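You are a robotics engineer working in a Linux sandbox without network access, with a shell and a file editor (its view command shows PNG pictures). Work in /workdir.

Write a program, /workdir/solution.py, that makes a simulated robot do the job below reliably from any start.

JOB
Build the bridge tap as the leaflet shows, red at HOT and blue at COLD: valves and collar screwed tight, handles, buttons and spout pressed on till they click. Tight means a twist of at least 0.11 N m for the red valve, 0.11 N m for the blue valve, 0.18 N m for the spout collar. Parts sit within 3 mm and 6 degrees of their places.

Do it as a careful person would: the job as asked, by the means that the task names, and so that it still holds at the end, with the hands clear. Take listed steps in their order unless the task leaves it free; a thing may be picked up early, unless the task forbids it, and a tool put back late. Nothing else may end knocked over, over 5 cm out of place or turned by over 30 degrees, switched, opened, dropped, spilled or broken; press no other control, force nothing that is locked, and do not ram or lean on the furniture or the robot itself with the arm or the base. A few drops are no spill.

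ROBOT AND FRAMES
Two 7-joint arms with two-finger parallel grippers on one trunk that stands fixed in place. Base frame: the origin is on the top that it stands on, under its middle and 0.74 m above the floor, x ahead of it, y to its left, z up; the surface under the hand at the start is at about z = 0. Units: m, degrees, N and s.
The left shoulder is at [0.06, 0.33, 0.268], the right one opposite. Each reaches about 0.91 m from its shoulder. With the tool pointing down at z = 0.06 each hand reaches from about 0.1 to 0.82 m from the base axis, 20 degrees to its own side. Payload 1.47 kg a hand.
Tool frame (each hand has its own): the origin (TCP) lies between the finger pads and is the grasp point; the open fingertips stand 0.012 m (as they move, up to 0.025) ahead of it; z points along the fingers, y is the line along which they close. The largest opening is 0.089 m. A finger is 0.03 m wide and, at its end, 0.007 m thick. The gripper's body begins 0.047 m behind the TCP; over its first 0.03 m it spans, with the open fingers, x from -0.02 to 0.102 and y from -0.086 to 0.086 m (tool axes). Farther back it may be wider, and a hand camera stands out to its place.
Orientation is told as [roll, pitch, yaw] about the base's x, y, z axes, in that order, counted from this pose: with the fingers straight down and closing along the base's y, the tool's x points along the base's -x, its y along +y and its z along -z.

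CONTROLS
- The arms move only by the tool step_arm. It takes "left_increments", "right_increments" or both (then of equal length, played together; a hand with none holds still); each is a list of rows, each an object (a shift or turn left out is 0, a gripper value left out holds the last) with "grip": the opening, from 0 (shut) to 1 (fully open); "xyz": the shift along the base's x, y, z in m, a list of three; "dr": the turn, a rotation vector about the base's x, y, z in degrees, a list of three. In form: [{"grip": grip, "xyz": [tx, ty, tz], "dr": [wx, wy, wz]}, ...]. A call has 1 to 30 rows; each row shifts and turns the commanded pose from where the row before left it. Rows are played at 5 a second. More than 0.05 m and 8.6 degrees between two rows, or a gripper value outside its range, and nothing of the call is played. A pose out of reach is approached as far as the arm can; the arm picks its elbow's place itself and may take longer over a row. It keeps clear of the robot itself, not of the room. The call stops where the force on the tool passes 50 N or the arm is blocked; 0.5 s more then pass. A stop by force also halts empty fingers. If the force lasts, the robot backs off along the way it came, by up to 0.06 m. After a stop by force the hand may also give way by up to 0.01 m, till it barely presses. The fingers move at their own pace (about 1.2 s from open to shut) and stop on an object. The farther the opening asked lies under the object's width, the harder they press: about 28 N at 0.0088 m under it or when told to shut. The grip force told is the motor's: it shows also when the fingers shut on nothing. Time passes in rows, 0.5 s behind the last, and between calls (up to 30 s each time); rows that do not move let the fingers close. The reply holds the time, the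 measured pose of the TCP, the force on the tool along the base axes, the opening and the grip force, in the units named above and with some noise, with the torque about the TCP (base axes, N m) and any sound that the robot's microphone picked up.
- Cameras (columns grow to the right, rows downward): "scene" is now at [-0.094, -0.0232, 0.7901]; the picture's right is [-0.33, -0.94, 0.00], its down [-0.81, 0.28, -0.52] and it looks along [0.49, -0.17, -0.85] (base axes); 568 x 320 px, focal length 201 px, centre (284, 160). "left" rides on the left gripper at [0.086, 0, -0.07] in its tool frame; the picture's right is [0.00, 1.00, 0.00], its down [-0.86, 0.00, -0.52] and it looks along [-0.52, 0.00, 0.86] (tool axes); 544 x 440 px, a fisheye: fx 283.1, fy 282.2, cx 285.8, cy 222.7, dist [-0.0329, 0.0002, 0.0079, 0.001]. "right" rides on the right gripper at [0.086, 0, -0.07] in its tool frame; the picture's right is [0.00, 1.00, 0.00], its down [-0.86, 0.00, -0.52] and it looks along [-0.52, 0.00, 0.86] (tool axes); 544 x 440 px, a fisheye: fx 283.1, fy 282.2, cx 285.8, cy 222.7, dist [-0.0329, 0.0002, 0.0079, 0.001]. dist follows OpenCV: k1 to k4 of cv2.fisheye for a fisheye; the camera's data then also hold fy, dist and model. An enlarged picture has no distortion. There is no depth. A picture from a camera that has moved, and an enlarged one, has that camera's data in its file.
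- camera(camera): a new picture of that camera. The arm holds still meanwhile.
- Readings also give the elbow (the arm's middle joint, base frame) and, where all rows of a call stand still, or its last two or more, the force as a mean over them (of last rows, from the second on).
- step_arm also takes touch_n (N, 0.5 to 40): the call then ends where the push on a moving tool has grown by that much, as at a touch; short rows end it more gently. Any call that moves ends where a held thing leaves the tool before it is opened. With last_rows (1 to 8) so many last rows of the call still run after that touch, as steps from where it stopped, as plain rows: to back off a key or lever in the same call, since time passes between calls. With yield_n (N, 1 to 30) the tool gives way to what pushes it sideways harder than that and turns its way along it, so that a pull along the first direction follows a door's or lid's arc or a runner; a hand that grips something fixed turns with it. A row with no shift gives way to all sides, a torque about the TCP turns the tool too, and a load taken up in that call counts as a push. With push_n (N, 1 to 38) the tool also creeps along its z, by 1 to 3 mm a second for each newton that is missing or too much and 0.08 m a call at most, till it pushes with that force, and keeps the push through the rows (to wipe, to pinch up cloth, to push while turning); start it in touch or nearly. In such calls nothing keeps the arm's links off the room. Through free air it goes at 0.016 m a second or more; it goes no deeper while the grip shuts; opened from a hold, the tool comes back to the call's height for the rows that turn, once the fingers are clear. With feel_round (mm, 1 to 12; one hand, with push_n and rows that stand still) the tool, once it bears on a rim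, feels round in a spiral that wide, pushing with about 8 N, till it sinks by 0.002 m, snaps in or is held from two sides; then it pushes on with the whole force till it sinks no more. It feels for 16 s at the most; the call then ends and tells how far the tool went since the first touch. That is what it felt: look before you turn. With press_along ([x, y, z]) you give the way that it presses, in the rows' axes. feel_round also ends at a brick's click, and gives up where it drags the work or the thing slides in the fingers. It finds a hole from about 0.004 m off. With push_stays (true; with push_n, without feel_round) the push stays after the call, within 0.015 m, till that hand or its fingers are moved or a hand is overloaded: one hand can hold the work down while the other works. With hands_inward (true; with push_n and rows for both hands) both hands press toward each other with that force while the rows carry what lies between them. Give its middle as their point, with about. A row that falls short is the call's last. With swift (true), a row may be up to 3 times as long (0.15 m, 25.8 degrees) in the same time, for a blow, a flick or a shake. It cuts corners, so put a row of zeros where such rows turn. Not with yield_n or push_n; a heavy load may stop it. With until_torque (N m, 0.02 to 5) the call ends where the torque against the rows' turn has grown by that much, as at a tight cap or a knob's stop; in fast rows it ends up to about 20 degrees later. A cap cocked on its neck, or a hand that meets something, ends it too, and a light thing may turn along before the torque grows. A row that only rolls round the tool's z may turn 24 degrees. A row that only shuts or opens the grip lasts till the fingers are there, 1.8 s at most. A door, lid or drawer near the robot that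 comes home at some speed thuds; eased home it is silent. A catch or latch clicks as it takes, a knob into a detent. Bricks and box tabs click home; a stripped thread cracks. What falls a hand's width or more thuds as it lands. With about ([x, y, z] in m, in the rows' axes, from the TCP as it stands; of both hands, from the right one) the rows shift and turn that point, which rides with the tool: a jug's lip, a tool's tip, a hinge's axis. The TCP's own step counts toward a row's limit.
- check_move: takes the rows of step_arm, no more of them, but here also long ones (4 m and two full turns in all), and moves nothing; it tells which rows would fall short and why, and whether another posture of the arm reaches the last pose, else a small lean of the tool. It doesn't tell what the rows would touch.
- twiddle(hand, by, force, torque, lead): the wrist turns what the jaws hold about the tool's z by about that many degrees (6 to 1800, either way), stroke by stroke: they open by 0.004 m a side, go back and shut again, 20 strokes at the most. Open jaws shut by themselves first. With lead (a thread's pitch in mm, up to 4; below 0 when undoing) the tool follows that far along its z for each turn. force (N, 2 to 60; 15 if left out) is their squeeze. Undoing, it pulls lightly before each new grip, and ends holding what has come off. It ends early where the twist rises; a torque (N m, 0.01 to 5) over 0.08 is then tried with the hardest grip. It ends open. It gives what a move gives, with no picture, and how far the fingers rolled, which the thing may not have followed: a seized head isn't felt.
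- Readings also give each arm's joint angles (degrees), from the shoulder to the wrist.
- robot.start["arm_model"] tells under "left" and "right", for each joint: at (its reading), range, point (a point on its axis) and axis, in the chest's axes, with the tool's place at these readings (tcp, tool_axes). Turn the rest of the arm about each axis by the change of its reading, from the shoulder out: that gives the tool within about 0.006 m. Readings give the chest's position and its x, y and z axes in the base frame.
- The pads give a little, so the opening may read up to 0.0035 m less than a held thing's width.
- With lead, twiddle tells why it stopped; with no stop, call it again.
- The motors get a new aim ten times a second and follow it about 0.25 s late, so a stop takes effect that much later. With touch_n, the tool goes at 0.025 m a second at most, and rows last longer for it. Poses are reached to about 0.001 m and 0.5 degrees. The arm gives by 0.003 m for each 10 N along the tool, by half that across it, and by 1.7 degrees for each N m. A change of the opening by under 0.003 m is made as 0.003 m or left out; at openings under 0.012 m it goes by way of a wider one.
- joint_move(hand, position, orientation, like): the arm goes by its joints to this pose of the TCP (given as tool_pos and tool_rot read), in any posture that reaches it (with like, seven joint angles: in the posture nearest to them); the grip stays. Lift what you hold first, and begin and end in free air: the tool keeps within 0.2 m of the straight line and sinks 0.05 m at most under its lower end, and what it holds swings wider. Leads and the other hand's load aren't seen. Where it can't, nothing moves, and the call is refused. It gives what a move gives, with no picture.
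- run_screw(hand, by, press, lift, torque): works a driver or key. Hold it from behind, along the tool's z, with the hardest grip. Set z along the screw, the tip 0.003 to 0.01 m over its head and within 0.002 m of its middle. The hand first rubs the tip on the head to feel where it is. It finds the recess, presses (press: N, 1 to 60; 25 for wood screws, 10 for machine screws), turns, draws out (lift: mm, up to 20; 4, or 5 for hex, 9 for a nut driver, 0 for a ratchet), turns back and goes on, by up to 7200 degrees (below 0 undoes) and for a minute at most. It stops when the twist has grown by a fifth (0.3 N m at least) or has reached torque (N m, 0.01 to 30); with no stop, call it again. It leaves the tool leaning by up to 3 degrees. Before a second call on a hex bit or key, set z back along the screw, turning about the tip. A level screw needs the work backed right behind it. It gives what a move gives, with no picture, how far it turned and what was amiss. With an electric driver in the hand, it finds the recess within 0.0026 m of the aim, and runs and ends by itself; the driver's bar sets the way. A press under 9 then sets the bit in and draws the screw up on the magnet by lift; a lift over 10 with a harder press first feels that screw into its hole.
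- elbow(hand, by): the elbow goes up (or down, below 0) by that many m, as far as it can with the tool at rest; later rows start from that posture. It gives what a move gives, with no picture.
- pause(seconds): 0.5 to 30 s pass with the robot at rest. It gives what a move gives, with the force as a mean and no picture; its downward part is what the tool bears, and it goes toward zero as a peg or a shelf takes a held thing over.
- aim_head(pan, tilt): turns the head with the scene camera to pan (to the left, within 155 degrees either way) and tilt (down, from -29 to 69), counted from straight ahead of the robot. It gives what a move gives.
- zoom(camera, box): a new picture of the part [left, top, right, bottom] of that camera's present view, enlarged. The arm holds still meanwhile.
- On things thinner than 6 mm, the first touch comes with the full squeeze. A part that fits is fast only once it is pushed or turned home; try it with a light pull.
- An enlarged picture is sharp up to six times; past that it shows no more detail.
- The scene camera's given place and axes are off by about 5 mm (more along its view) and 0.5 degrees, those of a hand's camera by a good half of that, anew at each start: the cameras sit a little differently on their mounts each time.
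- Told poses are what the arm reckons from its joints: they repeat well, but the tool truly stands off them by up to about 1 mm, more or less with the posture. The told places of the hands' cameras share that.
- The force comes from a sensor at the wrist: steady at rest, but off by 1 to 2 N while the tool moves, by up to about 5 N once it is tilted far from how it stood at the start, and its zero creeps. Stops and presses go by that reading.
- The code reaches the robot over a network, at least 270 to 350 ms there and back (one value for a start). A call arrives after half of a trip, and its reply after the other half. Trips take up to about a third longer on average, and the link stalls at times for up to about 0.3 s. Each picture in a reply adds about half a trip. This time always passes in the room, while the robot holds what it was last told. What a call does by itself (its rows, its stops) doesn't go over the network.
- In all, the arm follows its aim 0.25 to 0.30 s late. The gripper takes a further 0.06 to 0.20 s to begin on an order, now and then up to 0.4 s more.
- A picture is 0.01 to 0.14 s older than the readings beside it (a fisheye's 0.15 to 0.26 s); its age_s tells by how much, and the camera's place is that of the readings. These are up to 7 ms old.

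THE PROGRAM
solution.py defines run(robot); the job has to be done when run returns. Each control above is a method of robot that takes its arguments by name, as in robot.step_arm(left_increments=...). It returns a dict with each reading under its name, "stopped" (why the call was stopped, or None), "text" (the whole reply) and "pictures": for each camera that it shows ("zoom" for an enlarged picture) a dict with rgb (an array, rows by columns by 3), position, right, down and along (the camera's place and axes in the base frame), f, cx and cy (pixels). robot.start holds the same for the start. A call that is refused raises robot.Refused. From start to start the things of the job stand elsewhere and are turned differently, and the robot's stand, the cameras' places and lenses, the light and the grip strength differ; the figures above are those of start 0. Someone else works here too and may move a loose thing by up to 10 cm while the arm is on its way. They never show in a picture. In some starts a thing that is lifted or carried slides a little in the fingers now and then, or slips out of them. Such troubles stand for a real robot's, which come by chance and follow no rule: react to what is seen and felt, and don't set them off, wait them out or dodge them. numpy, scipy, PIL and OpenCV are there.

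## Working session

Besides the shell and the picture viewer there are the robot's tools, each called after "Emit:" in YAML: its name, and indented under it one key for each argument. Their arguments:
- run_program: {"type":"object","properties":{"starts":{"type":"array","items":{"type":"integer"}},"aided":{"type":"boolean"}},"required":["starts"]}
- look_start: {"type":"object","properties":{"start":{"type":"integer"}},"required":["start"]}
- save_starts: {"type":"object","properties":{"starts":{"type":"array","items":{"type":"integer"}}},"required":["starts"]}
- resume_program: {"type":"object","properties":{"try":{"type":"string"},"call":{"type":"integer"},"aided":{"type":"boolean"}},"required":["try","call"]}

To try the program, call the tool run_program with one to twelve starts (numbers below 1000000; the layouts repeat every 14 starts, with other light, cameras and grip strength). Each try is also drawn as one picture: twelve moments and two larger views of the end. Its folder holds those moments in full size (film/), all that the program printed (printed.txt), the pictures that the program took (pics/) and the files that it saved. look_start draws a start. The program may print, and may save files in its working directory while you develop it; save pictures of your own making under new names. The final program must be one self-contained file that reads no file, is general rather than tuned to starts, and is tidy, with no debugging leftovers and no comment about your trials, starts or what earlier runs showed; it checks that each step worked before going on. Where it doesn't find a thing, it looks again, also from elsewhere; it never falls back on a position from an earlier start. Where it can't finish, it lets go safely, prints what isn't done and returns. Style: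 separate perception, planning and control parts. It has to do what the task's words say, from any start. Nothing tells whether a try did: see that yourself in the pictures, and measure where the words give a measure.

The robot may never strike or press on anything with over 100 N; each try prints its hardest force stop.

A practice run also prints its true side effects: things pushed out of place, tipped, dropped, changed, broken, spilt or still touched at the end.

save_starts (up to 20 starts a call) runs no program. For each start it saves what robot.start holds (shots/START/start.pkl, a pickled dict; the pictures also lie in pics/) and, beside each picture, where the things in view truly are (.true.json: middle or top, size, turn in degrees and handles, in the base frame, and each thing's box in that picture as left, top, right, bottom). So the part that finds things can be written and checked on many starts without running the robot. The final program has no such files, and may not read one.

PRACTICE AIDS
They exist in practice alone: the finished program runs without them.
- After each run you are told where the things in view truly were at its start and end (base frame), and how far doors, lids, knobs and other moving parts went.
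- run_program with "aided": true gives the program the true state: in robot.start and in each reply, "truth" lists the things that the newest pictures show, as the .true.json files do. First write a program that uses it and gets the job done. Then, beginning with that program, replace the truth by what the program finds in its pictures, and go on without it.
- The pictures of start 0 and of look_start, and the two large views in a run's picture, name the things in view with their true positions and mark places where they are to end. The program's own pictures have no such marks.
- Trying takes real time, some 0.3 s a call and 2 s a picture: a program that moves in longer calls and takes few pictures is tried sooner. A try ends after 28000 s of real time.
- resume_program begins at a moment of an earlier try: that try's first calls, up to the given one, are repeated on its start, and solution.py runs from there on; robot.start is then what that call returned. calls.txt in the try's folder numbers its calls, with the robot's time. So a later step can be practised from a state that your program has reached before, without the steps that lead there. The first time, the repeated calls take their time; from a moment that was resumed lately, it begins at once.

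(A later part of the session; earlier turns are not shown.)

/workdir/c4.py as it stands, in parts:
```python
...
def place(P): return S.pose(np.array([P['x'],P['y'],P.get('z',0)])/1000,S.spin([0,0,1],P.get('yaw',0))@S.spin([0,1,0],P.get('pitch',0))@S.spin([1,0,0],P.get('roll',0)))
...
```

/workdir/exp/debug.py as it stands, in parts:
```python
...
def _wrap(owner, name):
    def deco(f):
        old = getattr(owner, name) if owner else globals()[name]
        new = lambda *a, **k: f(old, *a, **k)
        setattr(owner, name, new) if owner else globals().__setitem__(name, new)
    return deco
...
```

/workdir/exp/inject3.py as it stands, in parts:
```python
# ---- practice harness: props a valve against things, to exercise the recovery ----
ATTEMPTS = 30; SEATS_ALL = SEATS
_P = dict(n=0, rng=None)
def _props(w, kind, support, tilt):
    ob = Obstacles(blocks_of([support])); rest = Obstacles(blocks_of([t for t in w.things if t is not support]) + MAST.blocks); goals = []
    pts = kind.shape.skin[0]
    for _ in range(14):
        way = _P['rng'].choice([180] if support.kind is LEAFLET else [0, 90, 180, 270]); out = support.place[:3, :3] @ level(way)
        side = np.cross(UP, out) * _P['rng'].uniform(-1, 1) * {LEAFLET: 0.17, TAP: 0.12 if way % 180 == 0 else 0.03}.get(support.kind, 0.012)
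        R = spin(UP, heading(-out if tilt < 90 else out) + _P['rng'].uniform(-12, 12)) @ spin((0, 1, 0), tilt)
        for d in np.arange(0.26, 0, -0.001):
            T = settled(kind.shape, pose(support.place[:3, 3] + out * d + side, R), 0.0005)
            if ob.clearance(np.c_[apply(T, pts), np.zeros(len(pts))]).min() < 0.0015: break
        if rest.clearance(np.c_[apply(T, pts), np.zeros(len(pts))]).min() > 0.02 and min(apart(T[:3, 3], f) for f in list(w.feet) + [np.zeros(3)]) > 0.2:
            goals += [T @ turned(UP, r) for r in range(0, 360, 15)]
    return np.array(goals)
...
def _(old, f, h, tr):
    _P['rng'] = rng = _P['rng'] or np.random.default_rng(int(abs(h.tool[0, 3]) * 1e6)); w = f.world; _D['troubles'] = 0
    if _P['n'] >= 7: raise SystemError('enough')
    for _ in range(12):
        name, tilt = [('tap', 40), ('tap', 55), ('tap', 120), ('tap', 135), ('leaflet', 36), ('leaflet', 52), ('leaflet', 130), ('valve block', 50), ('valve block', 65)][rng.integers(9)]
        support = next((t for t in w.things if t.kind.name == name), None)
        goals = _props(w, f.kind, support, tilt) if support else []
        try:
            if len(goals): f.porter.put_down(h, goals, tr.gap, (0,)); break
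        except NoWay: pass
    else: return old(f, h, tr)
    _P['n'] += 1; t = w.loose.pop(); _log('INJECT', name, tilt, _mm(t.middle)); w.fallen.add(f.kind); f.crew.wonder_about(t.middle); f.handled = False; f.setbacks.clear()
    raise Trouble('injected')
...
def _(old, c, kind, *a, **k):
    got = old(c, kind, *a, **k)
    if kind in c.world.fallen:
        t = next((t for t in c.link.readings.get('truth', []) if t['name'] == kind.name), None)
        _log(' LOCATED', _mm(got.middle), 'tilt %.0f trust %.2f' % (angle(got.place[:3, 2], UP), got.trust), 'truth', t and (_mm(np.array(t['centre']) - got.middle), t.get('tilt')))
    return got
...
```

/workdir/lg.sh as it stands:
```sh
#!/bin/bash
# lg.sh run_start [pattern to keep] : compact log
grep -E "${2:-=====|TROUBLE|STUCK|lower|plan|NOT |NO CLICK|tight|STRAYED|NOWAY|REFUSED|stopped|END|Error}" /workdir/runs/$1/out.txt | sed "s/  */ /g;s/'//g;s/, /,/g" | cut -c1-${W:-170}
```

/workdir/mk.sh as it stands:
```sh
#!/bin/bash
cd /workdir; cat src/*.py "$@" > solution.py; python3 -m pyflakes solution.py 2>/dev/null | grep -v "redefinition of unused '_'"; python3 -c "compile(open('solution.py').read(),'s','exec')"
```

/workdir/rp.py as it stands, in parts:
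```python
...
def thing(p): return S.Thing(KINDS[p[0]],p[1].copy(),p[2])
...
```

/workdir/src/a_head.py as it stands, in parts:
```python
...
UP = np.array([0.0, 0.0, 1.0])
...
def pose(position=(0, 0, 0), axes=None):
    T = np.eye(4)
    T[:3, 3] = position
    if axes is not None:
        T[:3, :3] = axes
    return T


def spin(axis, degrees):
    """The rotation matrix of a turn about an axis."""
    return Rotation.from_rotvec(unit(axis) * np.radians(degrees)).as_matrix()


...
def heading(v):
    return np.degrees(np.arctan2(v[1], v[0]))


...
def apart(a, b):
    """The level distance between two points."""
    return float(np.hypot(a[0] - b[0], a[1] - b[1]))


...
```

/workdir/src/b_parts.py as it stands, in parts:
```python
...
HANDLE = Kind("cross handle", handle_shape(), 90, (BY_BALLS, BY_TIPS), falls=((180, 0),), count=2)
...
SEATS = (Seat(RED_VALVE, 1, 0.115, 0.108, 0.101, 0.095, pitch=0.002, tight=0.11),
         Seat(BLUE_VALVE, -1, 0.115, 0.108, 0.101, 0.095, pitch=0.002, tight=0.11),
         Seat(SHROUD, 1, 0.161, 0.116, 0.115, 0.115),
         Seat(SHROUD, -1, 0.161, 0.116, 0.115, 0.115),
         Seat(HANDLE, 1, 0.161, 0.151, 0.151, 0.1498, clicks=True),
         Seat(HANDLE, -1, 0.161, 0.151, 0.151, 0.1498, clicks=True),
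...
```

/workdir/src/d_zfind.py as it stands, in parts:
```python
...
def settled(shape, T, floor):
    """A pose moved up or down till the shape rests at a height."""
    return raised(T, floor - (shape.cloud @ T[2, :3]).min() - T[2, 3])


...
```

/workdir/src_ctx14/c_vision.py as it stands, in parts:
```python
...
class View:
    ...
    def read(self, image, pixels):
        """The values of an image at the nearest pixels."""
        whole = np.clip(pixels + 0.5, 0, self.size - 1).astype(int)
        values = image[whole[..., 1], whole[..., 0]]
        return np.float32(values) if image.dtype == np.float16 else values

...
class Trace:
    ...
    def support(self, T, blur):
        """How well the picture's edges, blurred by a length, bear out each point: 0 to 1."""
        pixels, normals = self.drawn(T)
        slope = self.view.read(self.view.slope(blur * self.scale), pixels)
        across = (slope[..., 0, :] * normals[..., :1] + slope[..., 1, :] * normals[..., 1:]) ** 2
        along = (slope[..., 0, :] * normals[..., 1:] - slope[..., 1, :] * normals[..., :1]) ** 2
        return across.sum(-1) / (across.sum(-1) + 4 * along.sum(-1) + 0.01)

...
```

Emit:
run_program:
  starts: [1,2,3,5]
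  aided: true

```text
start 1: the program ran to its end; ended at 637 s after 319 calls; force stops 0; side effects: none; picture: runs/050_start1/film.png
truly, at the start (base frame, m): valve shroud middle [0.108, -0.185, 0.016], turned 39.0 degrees; valve shroud middle [0.371, -0.097, 0.016], turned 42.0 degrees; nylon bush middle [0.535, -0.325, 0.013], turned 41.0 degrees; red valve middle [0.113, 0.092, 0.012], turned -107.0 degrees; cross handle middle [0.226, 0.371, 0.011], turned -83.0 degrees; red index button middle [0.299, 0.042, 0.008], turned -1.0 degrees; blue valve middle [0.115, 0.192, 0.012], turned -179.0 degrees; cross handle middle [0.379, 0.111, 0.011], turned 74.0 degrees; blue index button middle [0.291, 0.095, 0.008], turned -177.0 degrees; spout collar middle [0.305, -0.199, 0.013], turned 147.0 degrees; swan neck spout middle [0.219, -0.471, 0.092], turned -35.0 degrees; leaflet middle [0.573, 0.011, 0.133], turned -81.0 degrees; spout block middle [0.231, -0.453, 0.02], turned -35.0 degrees; valve block middle [0.2, 0.2, 0.01], turned -90.0 degrees
truly, at the end (base frame, m): valve shroud middle [0.108, -0.185, 0.016], turned 39.0 degrees; valve shroud middle [0.371, -0.097, 0.016], turned 42.0 degrees; nylon bush middle [0.535, -0.325, 0.013], turned 41.0 degrees; red valve middle [0.359, -0.06, 0.013], turned 96.0 degrees; cross handle middle [0.226, 0.371, 0.011], turned -83.0 degrees; red index button middle [0.299, 0.042, 0.008], turned -1.0 degrees; blue valve middle [0.115, 0.192, 0.012], turned -179.0 degrees; cross handle middle [0.379, 0.111, 0.011], turned 74.0 degrees; blue index button middle [0.291, 0.095, 0.008], turned -177.0 degrees; spout collar middle [0.305, -0.199, 0.013], turned 147.0 degrees; swan neck spout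 middle [0.219, -0.471, 0.092], turned -35.0 degrees; valve block middle [0.198, 0.2, 0.01], turned -90.0 degrees; leaflet middle [0.576, 0.012, 0.133], turned -82.0 degrees; spout block middle [0.231, -0.453, 0.02], turned -35.0 degrees
CRASH ^^^^^^^^^^^^^^
  File "solution.py", line 3113, in <lambda>
    new = lambda *a, **k: f(old, *a, **k)
                          ~^^^^^^^^^^^^^^
  File "solution.py", line 3246, in _
    if _P['n'] >= 7: raise SystemError('enough')
                     ^^^^^^^^^^^^^^^^^^^^^^^^^^^
SystemError: enough

start 2: the program ran to its end; ended at 872 s after 450 calls; force stops 0; side effects: bt hot is still touched; picture: runs/050_start2/film.png
truly, at the start (base frame, m): valve shroud middle [0.189, -0.573, 0.016], turned 59.0 degrees; valve shroud middle [0.388, -0.447, 0.016], turned 158.0 degrees; nylon bush middle [0.188, -0.452, 0.013], turned 63.0 degrees; red valve middle [0.12, 0.01, 0.012], turned -49.0 degrees; cross handle middle [0.203, 0.194, 0.011], turned 30.0 degrees; red index button middle [0.396, -0.056, 0.008], turned 78.0 degrees; blue valve middle [0.18, 0.077, 0.012], turned 78.0 degrees; cross handle middle [0.382, 0.031, 0.011], turned 180.0 degrees; blue index button middle [0.28, -0.018, 0.008], turned -91.0 degrees; spout collar middle [0.307, -0.355, 0.013], turned -40.0 degrees; swan neck spout middle [0.32, -0.667, 0.092], turned 29.0 degrees; spout block middle [0.309, -0.648, 0.02], turned 29.0 degrees; valve block middle [0.202, 0.005, 0.01], turned -100.0 degrees; leaflet middle [0.57, -0.151, 0.133], turned -92.0 degrees
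truly, at the end (base frame, m): valve shroud middle [0.189, -0.573, 0.016], turned 59.0 degrees; valve shroud middle [0.388, -0.447, 0.016], turned 158.0 degrees; nylon bush middle [0.188, -0.452, 0.013], turned 63.0 degrees; red valve middle [0.273, -0.161, 0.06], turned 109.0 degrees; cross handle middle [0.203, 0.194, 0.011], turned 30.0 degrees; red index button middle [0.396, -0.056, 0.008], turned 78.0 degrees; blue valve middle [0.18, 0.077, 0.012], turned 78.0 degrees; cross handle middle [0.382, 0.031, 0.011], turned 180.0 degrees; blue index button middle [0.28, -0.018, 0.008], turned -91.0 degrees; spout collar middle [0.307, -0.355, 0.013], turned -40.0 degrees; swan neck spout middle [0.32, -0.667, 0.092], turned 29.0 degrees; valve block middle [0.202, 0.005, 0.01], turned -100.0 degrees; leaflet middle [0.571, -0.151, 0.133], turned -92.0 degrees
CRASH ^^^^^^^^^^^^^^
  File "solution.py", line 3113, in <lambda>
    new = lambda *a, **k: f(old, *a, **k)
                          ~^^^^^^^^^^^^^^
  File "solution.py", line 3246, in _
    if _P['n'] >= 7: raise SystemError('enough')
                     ^^^^^^^^^^^^^^^^^^^^^^^^^^^
SystemError: enough

start 3: the program ran to its end; ended at 728 s after 365 calls; force stops 0; side effects: bt hot is still touched; picture: runs/050_start3/film.png
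truly, at the start (base frame, m): valve shroud middle [0.39, -0.142, 0.016], turned -138.0 degrees; valve shroud middle [0.599, -0.341, 0.016], turned 57.0 degrees; nylon bush middle [0.421, -0.445, 0.013], turned -55.0 degrees; red valve middle [0.223, -0.179, 0.012], turned 111.0 degrees; cross handle middle [0.028, -0.208, 0.011], turned 84.0 degrees; red index button middle [0.314, -0.072, 0.008], turned -61.0 degrees; blue valve middle [0.141, -0.056, 0.012], turned 37.0 degrees; cross handle middle [0.171, 0.032, 0.011], turned 55.0 degrees; blue index button middle [0.213, -0.066, 0.008], turned 149.0 degrees; spout collar middle [0.52, -0.412, 0.013], turned -120.0 degrees; swan neck spout middle [0.618, -0.562, 0.092], turned 23.0 degrees; leaflet middle [0.575, -0.031, 0.133], turned -28.0 degrees; valve block middle [0.133, -0.108, 0.01], turned -32.0 degrees
truly, at the end (base frame, m): valve shroud middle [0.39, -0.142, 0.016], turned -138.0 degrees; valve shroud middle [0.599, -0.341, 0.016], turned 57.0 degrees; nylon bush middle [0.421, -0.445, 0.013], turned -55.0 degrees; red valve middle [0.62, -0.171, 0.075], turned 112.0 degrees; cross handle middle [0.028, -0.208, 0.011], turned 84.0 degrees; red index button middle [0.314, -0.072, 0.008], turned -61.0 degrees; blue valve middle [0.141, -0.056, 0.012], turned 37.0 degrees; cross handle middle [0.171, 0.032, 0.011], turned 55.0 degrees; blue index button middle [0.213, -0.066, 0.008], turned 149.0 degrees; spout collar middle [0.52, -0.412, 0.013], turned -120.0 degrees; swan neck spout middle [0.618, -0.562, 0.092], turned 23.0 degrees; leaflet middle [0.575, -0.03, 0.133], turned -28.0 degrees; spout block middle [0.609, -0.542, 0.02], turned 23.0 degrees
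CRASH ^^^^^^^^^^^^^^
  File "solution.py", line 3113, in <lambda>
    new = lambda *a, **k: f(old, *a, **k)
                          ~^^^^^^^^^^^^^^
  File "solution.py", line 3246, in _
    if _P['n'] >= 7: raise SystemError('enough')
                     ^^^^^^^^^^^^^^^^^^^^^^^^^^^
SystemError: enough

start 5: the program ran to its end; ended at 760 s after 395 calls; force stops 0; side effects: bt cold is still touched; picture: runs/050_start5/film.png
truly, at the start (base frame, m): valve shroud middle [0.006, -0.539, 0.016], turned -163.0 degrees; valve shroud middle [0.056, -0.176, 0.016], turned 7.0 degrees; nylon bush middle [0.389, -0.366, 0.013], turned 46.0 degrees; red valve middle [0.212, 0.037, 0.041], turned -95.0 degrees; cross handle middle [0.095, 0.207, 0.011], turned 19.0 degrees; red index button middle [0.28, 0.078, 0.008], turned -87.0 degrees; blue valve middle [0.127, 0.092, 0.012], turned 116.0 degrees; cross handle middle [0.457, 0.145, 0.011], turned 69.0 degrees; blue index button middle [0.406, 0.072, 0.008], turned -68.0 degrees; spout collar middle [0.292, -0.344, 0.013], turned -136.0 degrees; swan neck spout middle [0.262, -0.579, 0.092], turned -21.0 degrees; spout block middle [0.27, -0.558, 0.02], turned -21.0 degrees; leaflet middle [0.548, -0.243, 0.133], turned -93.0 degrees; valve block middle [0.214, 0.065, 0.01], turned -95.0 degrees
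truly, at the end (base frame, m): valve shroud middle [0.006, -0.539, 0.016], turned -163.0 degrees; valve shroud middle [0.056, -0.176, 0.016], turned 7.0 degrees; nylon bush middle [0.389, -0.366, 0.013], turned 46.0 degrees; red valve middle [0.23, -0.06, 0.128], turned -99.0 degrees; cross handle middle [0.095, 0.207, 0.011], turned 19.0 degrees; red index button middle [0.28, 0.078, 0.008], turned -87.0 degrees; blue valve middle [0.462, -0.11, 0.077], turned 110.0 degrees; cross handle middle [0.457, 0.145, 0.011], turned 69.0 degrees; blue index button middle [0.406, 0.072, 0.008], turned -68.0 degrees; spout collar middle [0.292, -0.344, 0.013], turned -136.0 degrees; swan neck spout middle [0.262, -0.579, 0.092], turned -21.0 degrees; leaflet middle [0.552, -0.243, 0.133], turned -94.0 degrees; valve block middle [0.214, 0.064, 0.01], turned -95.0 degrees
CRASH ^^^^^^^^^^^^^^
  File "solution.py", line 3113, in <lambda>
    new = lambda *a, **k: f(old, *a, **k)
                          ~^^^^^^^^^^^^^^
  File "solution.py", line 3246, in _
    if _P['n'] >= 7: raise SystemError('enough')
                     ^^^^^^^^^^^^^^^^^^^^^^^^^^^
SystemError: enough
```

```bash
cd /workdir && for s in 1 2 3 5; do echo "-- $s"; W=125 ./lg.sh 050_start$s "INJECT|LOCATED|TROUBLE|NO PLAN|DRAG|NOT |picked|plan " | grep -v "TROUBLE injected" | sed -E 's/ cost.*//; s/plan \[[^]]*\] tilt [0-9]+/plan/; s/ gap / /; s/^ *[0-9.]+ +//' | tr '\n' ';' | sed 's/INJECT/\nINJ/g'; echo; done
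```

```text
-- 1
plan right direct;picked 0.0275 28.0;
INJ leaflet 36 [455.8 146.1 30.5];LOCATED [454.7 146.6 28.6] tilt 45 trust 1.62 truth ([2.3 -1.6 1.4],41);plan right direct;picked 0.0275 27.7;
INJ valve block 65 [236.9 197.8 19.9];LOCATED [235.5 197.3 20.1] tilt 68 trust 1.66 truth ([2.5 0.7 -1.1],69);plan right direct;picked 0.0275 27.8;
INJ tap 40 [291.8 -100.6 30.0];LOCATED [291.7 -100.2 28.5] tilt 46 trust 1.57 truth ([0.3 -0.8 1.5],40);plan right direct;NOT AS PLANNED [-2.8 0.1 -0.1][-0.7 1.1 -0.8];plan right RELAY>90;picked 0.0275 27.6;LOCATED [414.9 -204.6 12.0] tilt 90 trust 1.67 truth ([0.1 -0.4 -0.0],90);plan left direct;picked 0.0275 27.5;
INJ valve block 50 [231.1 201.0 27.1];LOCATED [230.6 200.8 27.4] tilt 49 trust 1.66 truth ([0.4 0.2 -0.4],51);plan left direct;picked 0.0275 27.9;
INJ tap 120 [312.9 -36.7 18.5];LOCATED [314.2 -36.3 12.1] tilt 91 trust 1.67 truth ([0.8 -0.7 -0.1],90);plan left direct;picked 0.0275 27.5;
INJ leaflet 52 [470.3 21.2 25.5];LOCATED [470.0 20.1 27.7] tilt 48 trust 1.62 truth ([0.0 0.9 -1.7],53);plan left direct;picked 0.0275 27.8;
INJ tap 40 [291.9 -14.5 29.7];LOCATED [292.2 -14.5 28.2] tilt 47 trust 1.56 truth ([-0.2 -0.5 1.8],41);plan left direct;picked 0.0273 0.6;
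-- 2
plan right RELAY>90;picked 0.0276 27.3;LOCATED [363.9 -153.8 12.1] tilt 90 trust 1.69 truth ([0.1 -2.2 -0.1],90);plan right direct;picked 0.0276 27.9;
INJ tap 120 [260.2 -429.4 19.0];LOCATED [259.5 -430.5 12.0] tilt 90 trust 1.69 truth ([0.5 0.5 -0.0],90);plan right direct;TROUBLE the red valve slipped out of the fingers [do,bring,pick,glide,move,play,checked] call 134;LOCATED [263.4 -444.0 11.9] tilt 93 trust 1.62 truth ([-0.4 -2.0 0.1],90);plan right RELAY>90;picked 0.0648 27.4;LOCATED [405.4 -353.8 12.1] tilt 90 trust 1.65 truth ([-0.4 -2.2 -0.1],90);plan right direct;picked 0.0276 28.3;TROUBLE the red valve slipped out of the fingers [do,bring,put_down,carry,send,travel,follow,<genexpr>,swing,checked] ;LOCATED [623.4 -518.6 12.0] tilt 91 trust 1.70 truth ([-1.4 -2.4 -0.0],90);plan right direct;picked 0.0276 27.9;
INJ tap 120 [247.6 -427.3 19.3];LOCATED [248.2 -428.6 12.0] tilt 90 trust 1.62 truth ([-0.2 -2.4 -0.0],90);plan right direct;picked 0.0276 28.1;
INJ leaflet 52 [470.1 -108.7 26.3];LOCATED [468.8 -107.2 27.0] tilt 50 trust 1.69 truth ([1.2 -1.8 -1.0],52);plan right direct;TROUBLE the red valve slipped out of the fingers [do,bring,pick,glide,move,play,checked] call 289;LOCATED [397.3 -119.8 12.0] tilt 90 trust 1.67 truth ([-1.3 -0.2 -0.0],90);plan left direct;picked 0.0276 27.6;
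INJ tap 120 [312.5 -277.6 19.7];LOCATED [316.7 -276.1 11.9] tilt 92 trust 1.62 truth ([1.3 -0.9 0.1],90);plan left direct;picked 0.0276 27.7;
INJ tap 120 [312.1 -258.1 19.0];LOCATED [319.0 -256.5 12.1] tilt 92 trust 1.69 truth ([-0.0 -1.5 -0.1],90);plan left direct;picked 0.0276 28.3;
INJ leaflet 36 [468.2 -283.5 30.9];LOCATED [467.7 -282.4 29.3] tilt 43 trust 1.68 truth ([1.3 -0.6 0.7],42);plan left direct;picked 0.0276 27.8;
INJ tap 40 [291.1 -166.5 30.5];LOCATED [290.5 -165.9 32.1] tilt 32 trust 1.61 truth ([0.5 -1.1 -1.1],37);plan left direct;picked 0.0239 27.9;
-- 3
plan left RELAY>90;picked 0.0177 27.7;LOCATED [471.4 -214.0 12.0] tilt 91 trust 1.68 truth ([0.6 1.0 -0.0],90);plan right direct;picked 0.0275 27.9;
INJ tap 120 [378.8 -219.8 18.9];LOCATED [381.9 -215.2 11.9] tilt 92 trust 1.69 truth ([1.1 -0.8 0.1],90);plan right direct;picked 0.0275 27.9;
INJ tap 40 [234.5 -178.9 29.6];LOCATED [232.7 -179.4 29.4] tilt 43 trust 1.68 truth ([1.3 -0.6 -0.4],43);plan right direct;picked 0.0252 28.3;
INJ leaflet 52 [541.5 -128.0 26.8];LOCATED [540.1 -129.3 27.5] tilt 49 trust 1.63 truth ([0.9 1.3 -0.5],51);plan right direct;picked 0.0241 28.1;
INJ leaflet 52 [573.9 -145.5 26.3];LOCATED [572.0 -148.4 28.0] tilt 47 trust 1.54 truth ([1.0 2.4 -2.0],52);plan right direct;NOT AS PLANNED [0.5 1.3 0.5][-4.1 2.1 0.7];plan right direct;picked 0.0241 27.9;
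INJ tap 120 [480.4 -320.5 19.4];LOCATED [476.7 -314.7 12.0] tilt 90 trust 1.68 truth ([0.3 -0.3 -0.0],90);plan right direct;picked 0.0275 27.9;
INJ tap 40 [437.3 -307.7 30.3];LOCATED [436.6 -306.6 29.2] tilt 43 trust 1.68 truth ([1.4 -0.4 -0.2],43);plan right direct;NOT AS PLANNED [-1.2 -2.4 -0.1][-0.7 0.7 0.1];plan right RELAY>90;picked 0.0275 28.0;LOCATED [486.2 -198.7 12.0] tilt 90 trust 1.68 truth ([-0.2 0.7 -0.0],90);plan right direct;picked 0.0275 27.7;
INJ leaflet 52 [622.0 -170.7 27.3];LOCATED [619.7 -172.7 27.5] tilt 49 trust 1.64 truth ([2.3 1.7 -1.5],52);plan right direct;picked 0.0275 28.1;
-- 5
plan right direct;picked 0.0272 27.6;plan right direct;picked 0.0276 27.5;
INJ leaflet 52 [453.5 -102.1 26.7];LOCATED [452.3 -103.2 26.9] tilt 51 trust 1.63 truth ([0.7 0.2 -0.9],52);plan right direct;picked 0.0276 27.7;
INJ valve block 65 [214.2 133.8 20.4];LOCATED [213.8 133.1 19.9] tilt 68 trust 1.60 truth ([0.2 -0.1 -0.9],69);plan right direct;picked 0.0276 27.8;
INJ leaflet 36 [450.5 -259.8 35.9];LOCATED [452.0 -261.3 29.7] tilt 41 trust 1.67 truth ([-0.0 0.3 0.3],42);plan left direct;picked 0.0276 28.1;
INJ valve block 50 [214.5 126.6 29.6];LOCATED [212.9 125.7 27.2] tilt 50 trust 1.51 truth ([0.1 2.3 -1.2],54);plan left direct;picked 0.0244 28.3;
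INJ valve block 65 [227.8 130.3 19.9];LOCATED [227.4 128.8 20.6] tilt 67 trust 1.56 truth ([0.6 1.2 -1.6],69);plan left direct;NOT AS PLANNED [0.0 0.5 0.1][1.5 0.2 0.4];plan right direct;picked 0.024 28.5;
INJ leaflet 36 [456.6 -156.7 30.8];LOCATED [454.9 -157.5 28.9] tilt 44 trust 1.64 truth ([2.1 0.5 -0.9],46);plan right direct;picked 0.0264 27.7;
INJ leaflet 36 [458.0 -109.8 30.9];LOCATED [460.1 -110.5 28.2] tilt 47 trust 1.63 truth ([1.9 -0.5 -0.2],48);plan right direct;picked 0.024 27.7;
```

```bash
cd /workdir && cp -r src src_ctx14b && python - <<'E'
s=open('exp/inject3.py').read()
s=s.replace("ATTEMPTS = 30; SEATS_ALL = SEATS","ATTEMPTS = 30; SEATS = SEATS[4:6]")
s=s.replace("heading(-out if tilt < 90 else out)","heading(out if tilt < 90 else -out)")
s=s.replace("""        for d in np.arange(0.26, 0, -0.001):
            T = settled(kind.shape, pose(support.place[:3, 3] + out * d + side, R), 0.0005)""","""        R = R @ spin(UP, _P['rng'].choice([45, 45, 45, 30]))
        for d in np.arange(0.26, 0, -0.001):
            T = settled(kind.shape, pose(support.place[:3, 3] + out * d + side, R), 0.0005)""")
s=s.replace("range(0, 360, 15)]","range(0, 360, 90)]")
a=s.index("name, tilt = ["); b=s.index("\n",a)
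s=s[:a]+"name, tilt = [('tap', 38), ('tap', 55), ('tap', 140), ('tap', 122), ('leaflet', 45), ('leaflet', 132), ('valve block', 28), ('valve block', 150)][rng.integers(8)]"+s[b:]
s=s.replace("t = next((t for t in c.link.readings.get('truth', []) if t['name'] == kind.name), None)","t = min((t for t in c.link.readings.get('truth', []) if t['name'] == kind.name), key=lambda t: apart(t['centre'], got.middle), default=None)")
s=s.replace("if _P['n'] >= 7: raise SystemError('enough')","if _P['n'] >= 5: raise KeyboardInterrupt")
s=s.replace("f.setbacks.clear()","f.setbacks.clear(); _P['first'] = _D['link'].readings['t']")
s+='''
@_wrap(World, 'known')
def _(old, w, kind):
    # the other handle is out of bounds, so that the propped one has to be taken
    if kind is not HANDLE: return old(w, kind)
    if _P['n'] == 0: _P['both'] = old(w, kind); return _P['both']
    return [t for t in old(w, kind) if apart(t.middle, _P['other']) > 0.03]
@_wrap(Porter, 'pick')
def _(old, f, h, thing, tr):
    if _P['n'] == 0 and 'other' not in _P: _P['other'] = max(_P['both'], key=lambda t: apart(t.middle, thing.middle)).middle
    return old(f, h, thing, tr)
@_wrap(Porter, 'recover')
def _(old, f):
    if _D.get('troubles', 0) >= 3: raise KeyboardInterrupt
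    return old(f)
_run3 = _run
def _run(robot):
    try: _run3(robot)
    except KeyboardInterrupt: pass
'''
open('exp/inject4.py','w').write(s)
E
./mk.sh exp/debug.py exp/inject4.py
```

```text
(no output)
```

Emit:
run_program:
  starts: [1,2,3]
  aided: true

```text
start 1: the program ran to its end; ended at 1545 s after 830 calls; force stops 0; side effects: none; picture: runs/051_start1/film.png
truly, at the start (base frame, m): valve shroud middle [0.108, -0.185, 0.016], turned 39.0 degrees; valve shroud middle [0.371, -0.097, 0.016], turned 42.0 degrees; nylon bush middle [0.535, -0.325, 0.013], turned 41.0 degrees; red valve middle [0.113, 0.092, 0.012], turned -107.0 degrees; cross handle middle [0.226, 0.371, 0.011], turned -83.0 degrees; red index button middle [0.299, 0.042, 0.008], turned -1.0 degrees; blue valve middle [0.115, 0.192, 0.012], turned -179.0 degrees; cross handle middle [0.379, 0.111, 0.011], turned 74.0 degrees; blue index button middle [0.291, 0.095, 0.008], turned -177.0 degrees; spout collar middle [0.305, -0.199, 0.013], turned 147.0 degrees; swan neck spout middle [0.219, -0.471, 0.092], turned -35.0 degrees; leaflet middle [0.573, 0.011, 0.133], turned -81.0 degrees; spout block middle [0.231, -0.453, 0.02], turned -35.0 degrees; valve block middle [0.2, 0.2, 0.01], turned -90.0 degrees
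truly, at the end (base frame, m): valve shroud middle [0.108, -0.185, 0.016], turned 39.0 degrees; valve shroud middle [0.371, -0.097, 0.016], turned 42.0 degrees; nylon bush middle [0.535, -0.325, 0.013], turned 41.0 degrees; red valve middle [0.113, 0.092, 0.012], turned -107.0 degrees; cross handle middle [0.3, -0.043, 0.014], turned -130.0 degrees; red index button middle [0.299, 0.042, 0.008], turned -1.0 degrees; blue valve middle [0.115, 0.192, 0.012], turned -179.0 degrees; cross handle middle [0.293, -0.01, 0.022], turned -71.0 degrees; blue index button middle [0.291, 0.095, 0.008], turned -177.0 degrees; spout collar middle [0.305, -0.199, 0.013], turned 147.0 degrees; swan neck spout middle [0.219, -0.471, 0.092], turned -35.0 degrees; spout block middle [0.231, -0.453, 0.02], turned -35.0 degrees; leaflet middle [0.575, 0.011, 0.133], turned -81.0 degrees

start 2: the program ran to its end; ended at 1914 s after 1006 calls; force stops 0; side effects: bt handle0 is still touched; picture: runs/051_start2/film.png
truly, at the start (base frame, m): valve shroud middle [0.189, -0.573, 0.016], turned 59.0 degrees; valve shroud middle [0.388, -0.447, 0.016], turned 158.0 degrees; nylon bush middle [0.188, -0.452, 0.013], turned 63.0 degrees; red valve middle [0.12, 0.01, 0.012], turned -49.0 degrees; cross handle middle [0.203, 0.194, 0.011], turned 30.0 degrees; red index button middle [0.396, -0.056, 0.008], turned 78.0 degrees; blue valve middle [0.18, 0.077, 0.012], turned 78.0 degrees; cross handle middle [0.382, 0.031, 0.011], turned 180.0 degrees; blue index button middle [0.28, -0.018, 0.008], turned -91.0 degrees; spout collar middle [0.307, -0.355, 0.013], turned -40.0 degrees; swan neck spout middle [0.32, -0.667, 0.092], turned 29.0 degrees; spout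 block middle [0.309, -0.648, 0.02], turned 29.0 degrees; valve block middle [0.202, 0.005, 0.01], turned -100.0 degrees; leaflet middle [0.57, -0.151, 0.133], turned -92.0 degrees
truly, at the end (base frame, m): valve shroud middle [0.189, -0.573, 0.016], turned 59.0 degrees; valve shroud middle [0.388, -0.447, 0.016], turned 158.0 degrees; nylon bush middle [0.188, -0.452, 0.013], turned 63.0 degrees; red valve middle [0.12, 0.01, 0.012], turned -49.0 degrees; cross handle middle [0.369, -0.256, 0.061], turned 95.0 degrees; red index button middle [0.396, -0.056, 0.008], turned 78.0 degrees; blue valve middle [0.18, 0.077, 0.012], turned 78.0 degrees; cross handle middle [0.462, -0.167, 0.014], turned -137.0 degrees; blue index button middle [0.28, -0.018, 0.008], turned -91.0 degrees; spout collar middle [0.307, -0.355, 0.013], turned -40.0 degrees; swan neck spout middle [0.32, -0.667, 0.092], turned 29.0 degrees; leaflet middle [0.573, -0.151, 0.133], turned -92.0 degrees; valve block middle [0.202, 0.005, 0.01], turned -100.0 degrees; spout block middle [0.309, -0.648, 0.02], turned 29.0 degrees

start 3: the program ran to its end; ended at 2818 s after 1517 calls; force stops 0; side effects: none; picture: runs/051_start3/film.png
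truly, at the start (base frame, m): valve shroud middle [0.39, -0.142, 0.016], turned -138.0 degrees; valve shroud middle [0.599, -0.341, 0.016], turned 57.0 degrees; nylon bush middle [0.421, -0.445, 0.013], turned -55.0 degrees; red valve middle [0.223, -0.179, 0.012], turned 111.0 degrees; cross handle middle [0.028, -0.208, 0.011], turned 84.0 degrees; red index button middle [0.314, -0.072, 0.008], turned -61.0 degrees; blue valve middle [0.141, -0.056, 0.012], turned 37.0 degrees; cross handle middle [0.171, 0.032, 0.011], turned 55.0 degrees; blue index button middle [0.213, -0.066, 0.008], turned 149.0 degrees; spout collar middle [0.52, -0.412, 0.013], turned -120.0 degrees; swan neck spout middle [0.618, -0.562, 0.092], turned 23.0 degrees; leaflet middle [0.575, -0.031, 0.133], turned -28.0 degrees; valve block middle [0.133, -0.108, 0.01], turned -32.0 degrees
truly, at the end (base frame, m): valve shroud middle [0.39, -0.142, 0.016], turned -138.0 degrees; valve shroud middle [0.599, -0.341, 0.016], turned 57.0 degrees; nylon bush middle [0.421, -0.445, 0.013], turned -55.0 degrees; red valve middle [0.223, -0.179, 0.012], turned 111.0 degrees; cross handle middle [0.305, -0.361, 0.014], turned -4.0 degrees; red index button middle [0.314, -0.072, 0.008], turned -61.0 degrees; blue valve middle [0.141, -0.056, 0.012], turned 37.0 degrees; cross handle middle [0.415, -0.274, 0.014], turned -86.0 degrees; blue index button middle [0.213, -0.066, 0.008], turned 149.0 degrees; spout collar middle [0.52, -0.412, 0.013], turned -120.0 degrees; swan neck spout middle [0.618, -0.562, 0.092], turned 23.0 degrees; leaflet middle [0.576, -0.03, 0.133], turned -29.0 degrees; valve block middle [0.133, -0.108, 0.01], turned -32.0 degrees; spout block middle [0.609, -0.542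, 0.02], turned 23.0 degrees
```

```bash
cd /workdir && cat > inj.sh <<'E'
#!/bin/bash
for d in runs/$1_start*; do s=$(basename $d); echo "-- $s"; W=135 ./lg.sh $s "INJECT|LOCATED|TROUBLE|NO PLAN|DRAG|NOT |picked|plan |Error" | grep -v "TROUBLE injected" | sed -E 's/ cost.*//; s/plan \[[^]]*\] tilt [0-9]+/plan/; s/ gap / /; s/^ *[0-9.]+ +//; s/ \[do,.*//; s/the cross handle //' | tr '\n' ';' | sed 's/INJECT/\nINJ/g'; echo; done
E
chmod +x inj.sh; ./inj.sh 051
```

```text
-- 051_start1
plan right direct;picked 0.0451 27.2;
INJ leaflet 45 [446.4 158.2 18.1];LOCATED [442.5 156.8 11.0] tilt 0 trust 1.50 truth ([1.5 0.2 3.0],28);plan left RELAY>0;picked 0.0456 27.3;LOCATED [394.8 14.7 11.0] tilt 0 trust 1.50 truth ([0.2 0.3 -0.0],0);plan left direct;TROUBLE slipped out of the fingers;LOCATED [389.6 7.9 11.0] tilt 0 trust 1.50 truth ([-0.6 1.1 -0.0],0);plan right direct;picked 0.0451 27.0;
INJ valve block 28 [249.2 190.3 14.3];LOCATED [245.2 189.5 11.0] tilt 0 trust 1.50 truth ([1.8 0.5 -0.0],0);plan right direct;TROUBLE slipped out of the fingers;LOCATED [246.0 193.6 11.0] tilt 0 trust 1.50 truth ([1.0 0.4 -0.0],0);plan left direct;picked 0.0441 26.6;
INJ valve block 28 [244.5 191.8 14.2];LOCATED [244.3 192.6 11.0] tilt 0 trust 1.50 truth ([-0.3 -0.6 3.0],27);plan right direct;NOT THERE;LOCATED [224.7 371.2 11.0] tilt 0 trust 1.50 truth ([1.3 -0.2 -0.0],0);plan left direct;picked 0.0451 26.4;
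INJ tap 38 [301.1 -40.0 15.3];LOCATED [246.9 192.5 16.6] tilt 0 trust 1.50 truth ([-2.9 -0.5 -2.6],27);plan right direct;picked 0.0437 26.2;
INJ tap 55 [295.9 -10.4 41.2];TROUBLE was not found;TROUBLE was not found;
-- 051_start2
plan right direct;picked 0.044 26.3;TROUBLE at HOT did not go in;LOCATED [380.5 30.7 11.0] tilt 0 trust 1.50 truth ([1.5 0.3 -0.0],0);plan left direct;picked 0.0456 27.1;
INJ leaflet 45 [469.0 -125.1 23.1];LOCATED [383.5 -155.8 11.0] tilt 0 trust 1.50 truth ([1.5 0.8 -0.0],0);plan left direct;picked 0.0456 26.9;
INJ tap 38 [299.4 -237.2 22.4];LOCATED [301.7 -237.2 11.0] tilt 0 trust 1.50 truth ([-1.7 0.2 3.0],33);plan left direct;NOT THERE;LOCATED [465.4 -124.6 11.0] tilt 180 trust 1.50 truth ([-1.4 -0.4 3.0],33);plan right RELAY>180;TROUBLE slipped out of the fingers;LOCATED [453.4 -134.5 11.0] tilt 0 trust 1.50 truth ([-0.4 -0.5 -0.0],0);plan right direct;picked 0.044 27.4;
INJ leaflet 45 [468.2 -100.1 17.2];LOCATED [303.2 -237.8 11.0] tilt 0 trust 1.50 truth ([-3.2 0.8 3.0],33);plan left direct;NOT THERE;LOCATED [299.5 -237.6 11.0] tilt 0 trust 1.50 truth ([0.5 0.6 3.0],33);plan right RELAY>0;NOT THERE;LOCATED [465.2 -100.0 11.0] tilt 0 trust 1.50 truth ([0.8 -1.0 3.0],35);plan left RELAY>0;picked 0.0461 28.0;LOCATED [353.6 -134.9 11.0] tilt 0 trust 1.50 truth ([0.4 -1.1 -0.0],0);plan left direct;picked 0.0444 27.2;
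INJ leaflet 45 [465.9 -167.7 17.6];LOCATED [299.5 -235.8 11.0] tilt 0 trust 1.50 truth ([0.5 -1.2 3.0],33);plan left direct;NOT THERE;LOCATED [298.7 -236.8 11.0] tilt 0 trust 1.50 truth ([1.3 -0.2 3.0],33);plan left RELAY>0;picked 0.0448 27.0;LOCATED [397.8 -280.1 11.0] tilt 0 trust 1.50 truth ([0.2 -1.9 -0.0],0);plan right direct;picked 0.0392 0.8;TROUBLE slipped out of the fingers;LOCATED [388.8 -211.4 11.0] tilt 180 trust 1.50 truth ([0.2 -1.6 0.0],180);plan right RELAY>180;picked 0.0588 27.5;LOCATED [394.9 -313.1 11.0] tilt 180 trust 1.50 truth None;plan right RELAY>75;picked 0.0588 27.4;LOCATED [355.5 -76.6 11.0] tilt 0 trust 1.50 truth ([-0.5 -0.4 -0.0],0);plan left direct;picked 0.0444 27.3;
INJ leaflet 45 [465.0 -188.9 42.0];LOCATED [447.6 -202.9 11.0] tilt 0 trust 1.50 truth ([1.4 1.9 2.0],10);plan left RELAY>0;picked 0.0588 27.3;TROUBLE cannot be set down as it is held;LOCATED [369.5 -254.9 11.0] tilt 0 trust 1.50 truth ([-0.5 -2.1 -0.0],0);plan left direct;picked 0.0456 27.3;
-- 051_start3
plan left direct;picked 0.0441 26.8;TROUBLE at HOT did not go in;LOCATED [27.4 -207.4 11.0] tilt 0 trust 1.50 truth ([0.6 -0.6 0.0],0);plan left direct;picked 0.0444 27.2;
INJ leaflet 45 [385.6 -45.7 17.5];LOCATED [473.0 -214.0 11.0] tilt 0 trust 1.50 truth ([-0.0 1.0 -0.0],0);plan left direct;picked 0.0452 27.8;
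INJ tap 38 [416.3 -273.7 14.8];LOCATED [382.5 -50.2 11.0] tilt 0 trust 1.50 truth ([1.5 2.2 3.0],27);plan left direct;picked 0.0455 27.2;
INJ leaflet 45 [435.1 -72.5 17.2];LOCATED [432.1 -74.1 11.0] tilt 0 trust 1.50 truth ([1.9 -0.9 3.0],33);plan right RELAY>0;picked 0.0455 27.0;LOCATED [571.0 -226.6 11.0] tilt 0 trust 1.50 truth ([1.0 0.6 -0.0],0);plan right direct;picked 0.0452 26.8;
INJ tap 38 [305.8 -362.0 15.3];LOCATED [415.4 -271.0 11.0] tilt 0 trust 1.50 truth ([-0.4 -3.0 3.0],35);plan right RELAY>0;NOT THERE;TROUBLE was not found;LOCATED [415.9 -274.5 11.0] tilt 0 trust 1.50 truth ([-0.9 0.5 3.0],35);plan right direct;NOT THERE;LOCATED [415.4 -273.8 11.0] tilt 0 trust 1.50 truth ([-0.4 -0.2 3.0],35);plan left direct;NOT THERE;LOCATED [414.0 -273.3 11.0] tilt 0 trust 1.50 truth ([1.0 -0.7 3.0],35);plan right direct;NOT THERE;LOCATED [416.2 -274.4 11.0] tilt 0 trust 1.50 truth ([-1.2 0.4 3.0],35);plan left direct;NOT THERE;LOCATED [414.2 -275.6 11.0] tilt 0 trust 1.50 truth ([0.8 1.6 3.0],35);plan right direct;NOT THERE;LOCATED [416.0 -270.3 11.0] tilt 0 trust 1.50 truth ([-1.0 -3.7 3.0],35);plan left direct;NOT THERE;LOCATED [414.7 -273.0 11.0] tilt 0 trust 1.50 truth ([0.3 -1.0 3.0],35);plan left RELAY>0;NOT THERE;LOCATED [415.7 -272.3 11.0] tilt 0 trust 1.50 truth ([-0.7 -1.7 3.0],35);plan right RELAY>0;NOT THERE;TROUBLE could not be picked up;LOCATED [414.6 -272.8 11.0] tilt 0 trust 1.50 truth ([0.4 -1.2 3.0],35);plan left RELAY>0;NOT THERE;LOCATED [415.0 -273.2 11.0] tilt 0 trust 1.50 truth ([0.0 -0.8 3.0],35);plan right direct;NOT THERE;LOCATED [416.5 -272.5 11.0] tilt 0 trust 1.50 truth ([-1.5 -1.5 3.0],35);plan left direct;NOT THERE;LOCATED [415.6 -274.5 11.0] tilt 0 trust 1.50 truth ([-0.6 0.5 3.0],35);plan right direct;NOT THERE;LOCATED [415.4 -273.9 11.0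] tilt 0 trust 1.50 truth ([-0.4 -0.1 3.0],35);plan left direct;NOT THERE;LOCATED [414.4 -273.7 11.0] tilt 0 trust 1.50 truth ([0.6 -0.3 3.0],35);plan right direct;NOT THERE;LOCATED [415.4 -270.7 11.0] tilt 0 trust 1.50 truth ([-0.4 -3.3 3.0],35);plan right RELAY>0;NOT THERE;LOCATED [414.9 -274.2 11.0] tilt 0 trust 1.50 truth ([0.1 0.2 3.0],35);plan left direct;NOT THERE;
```

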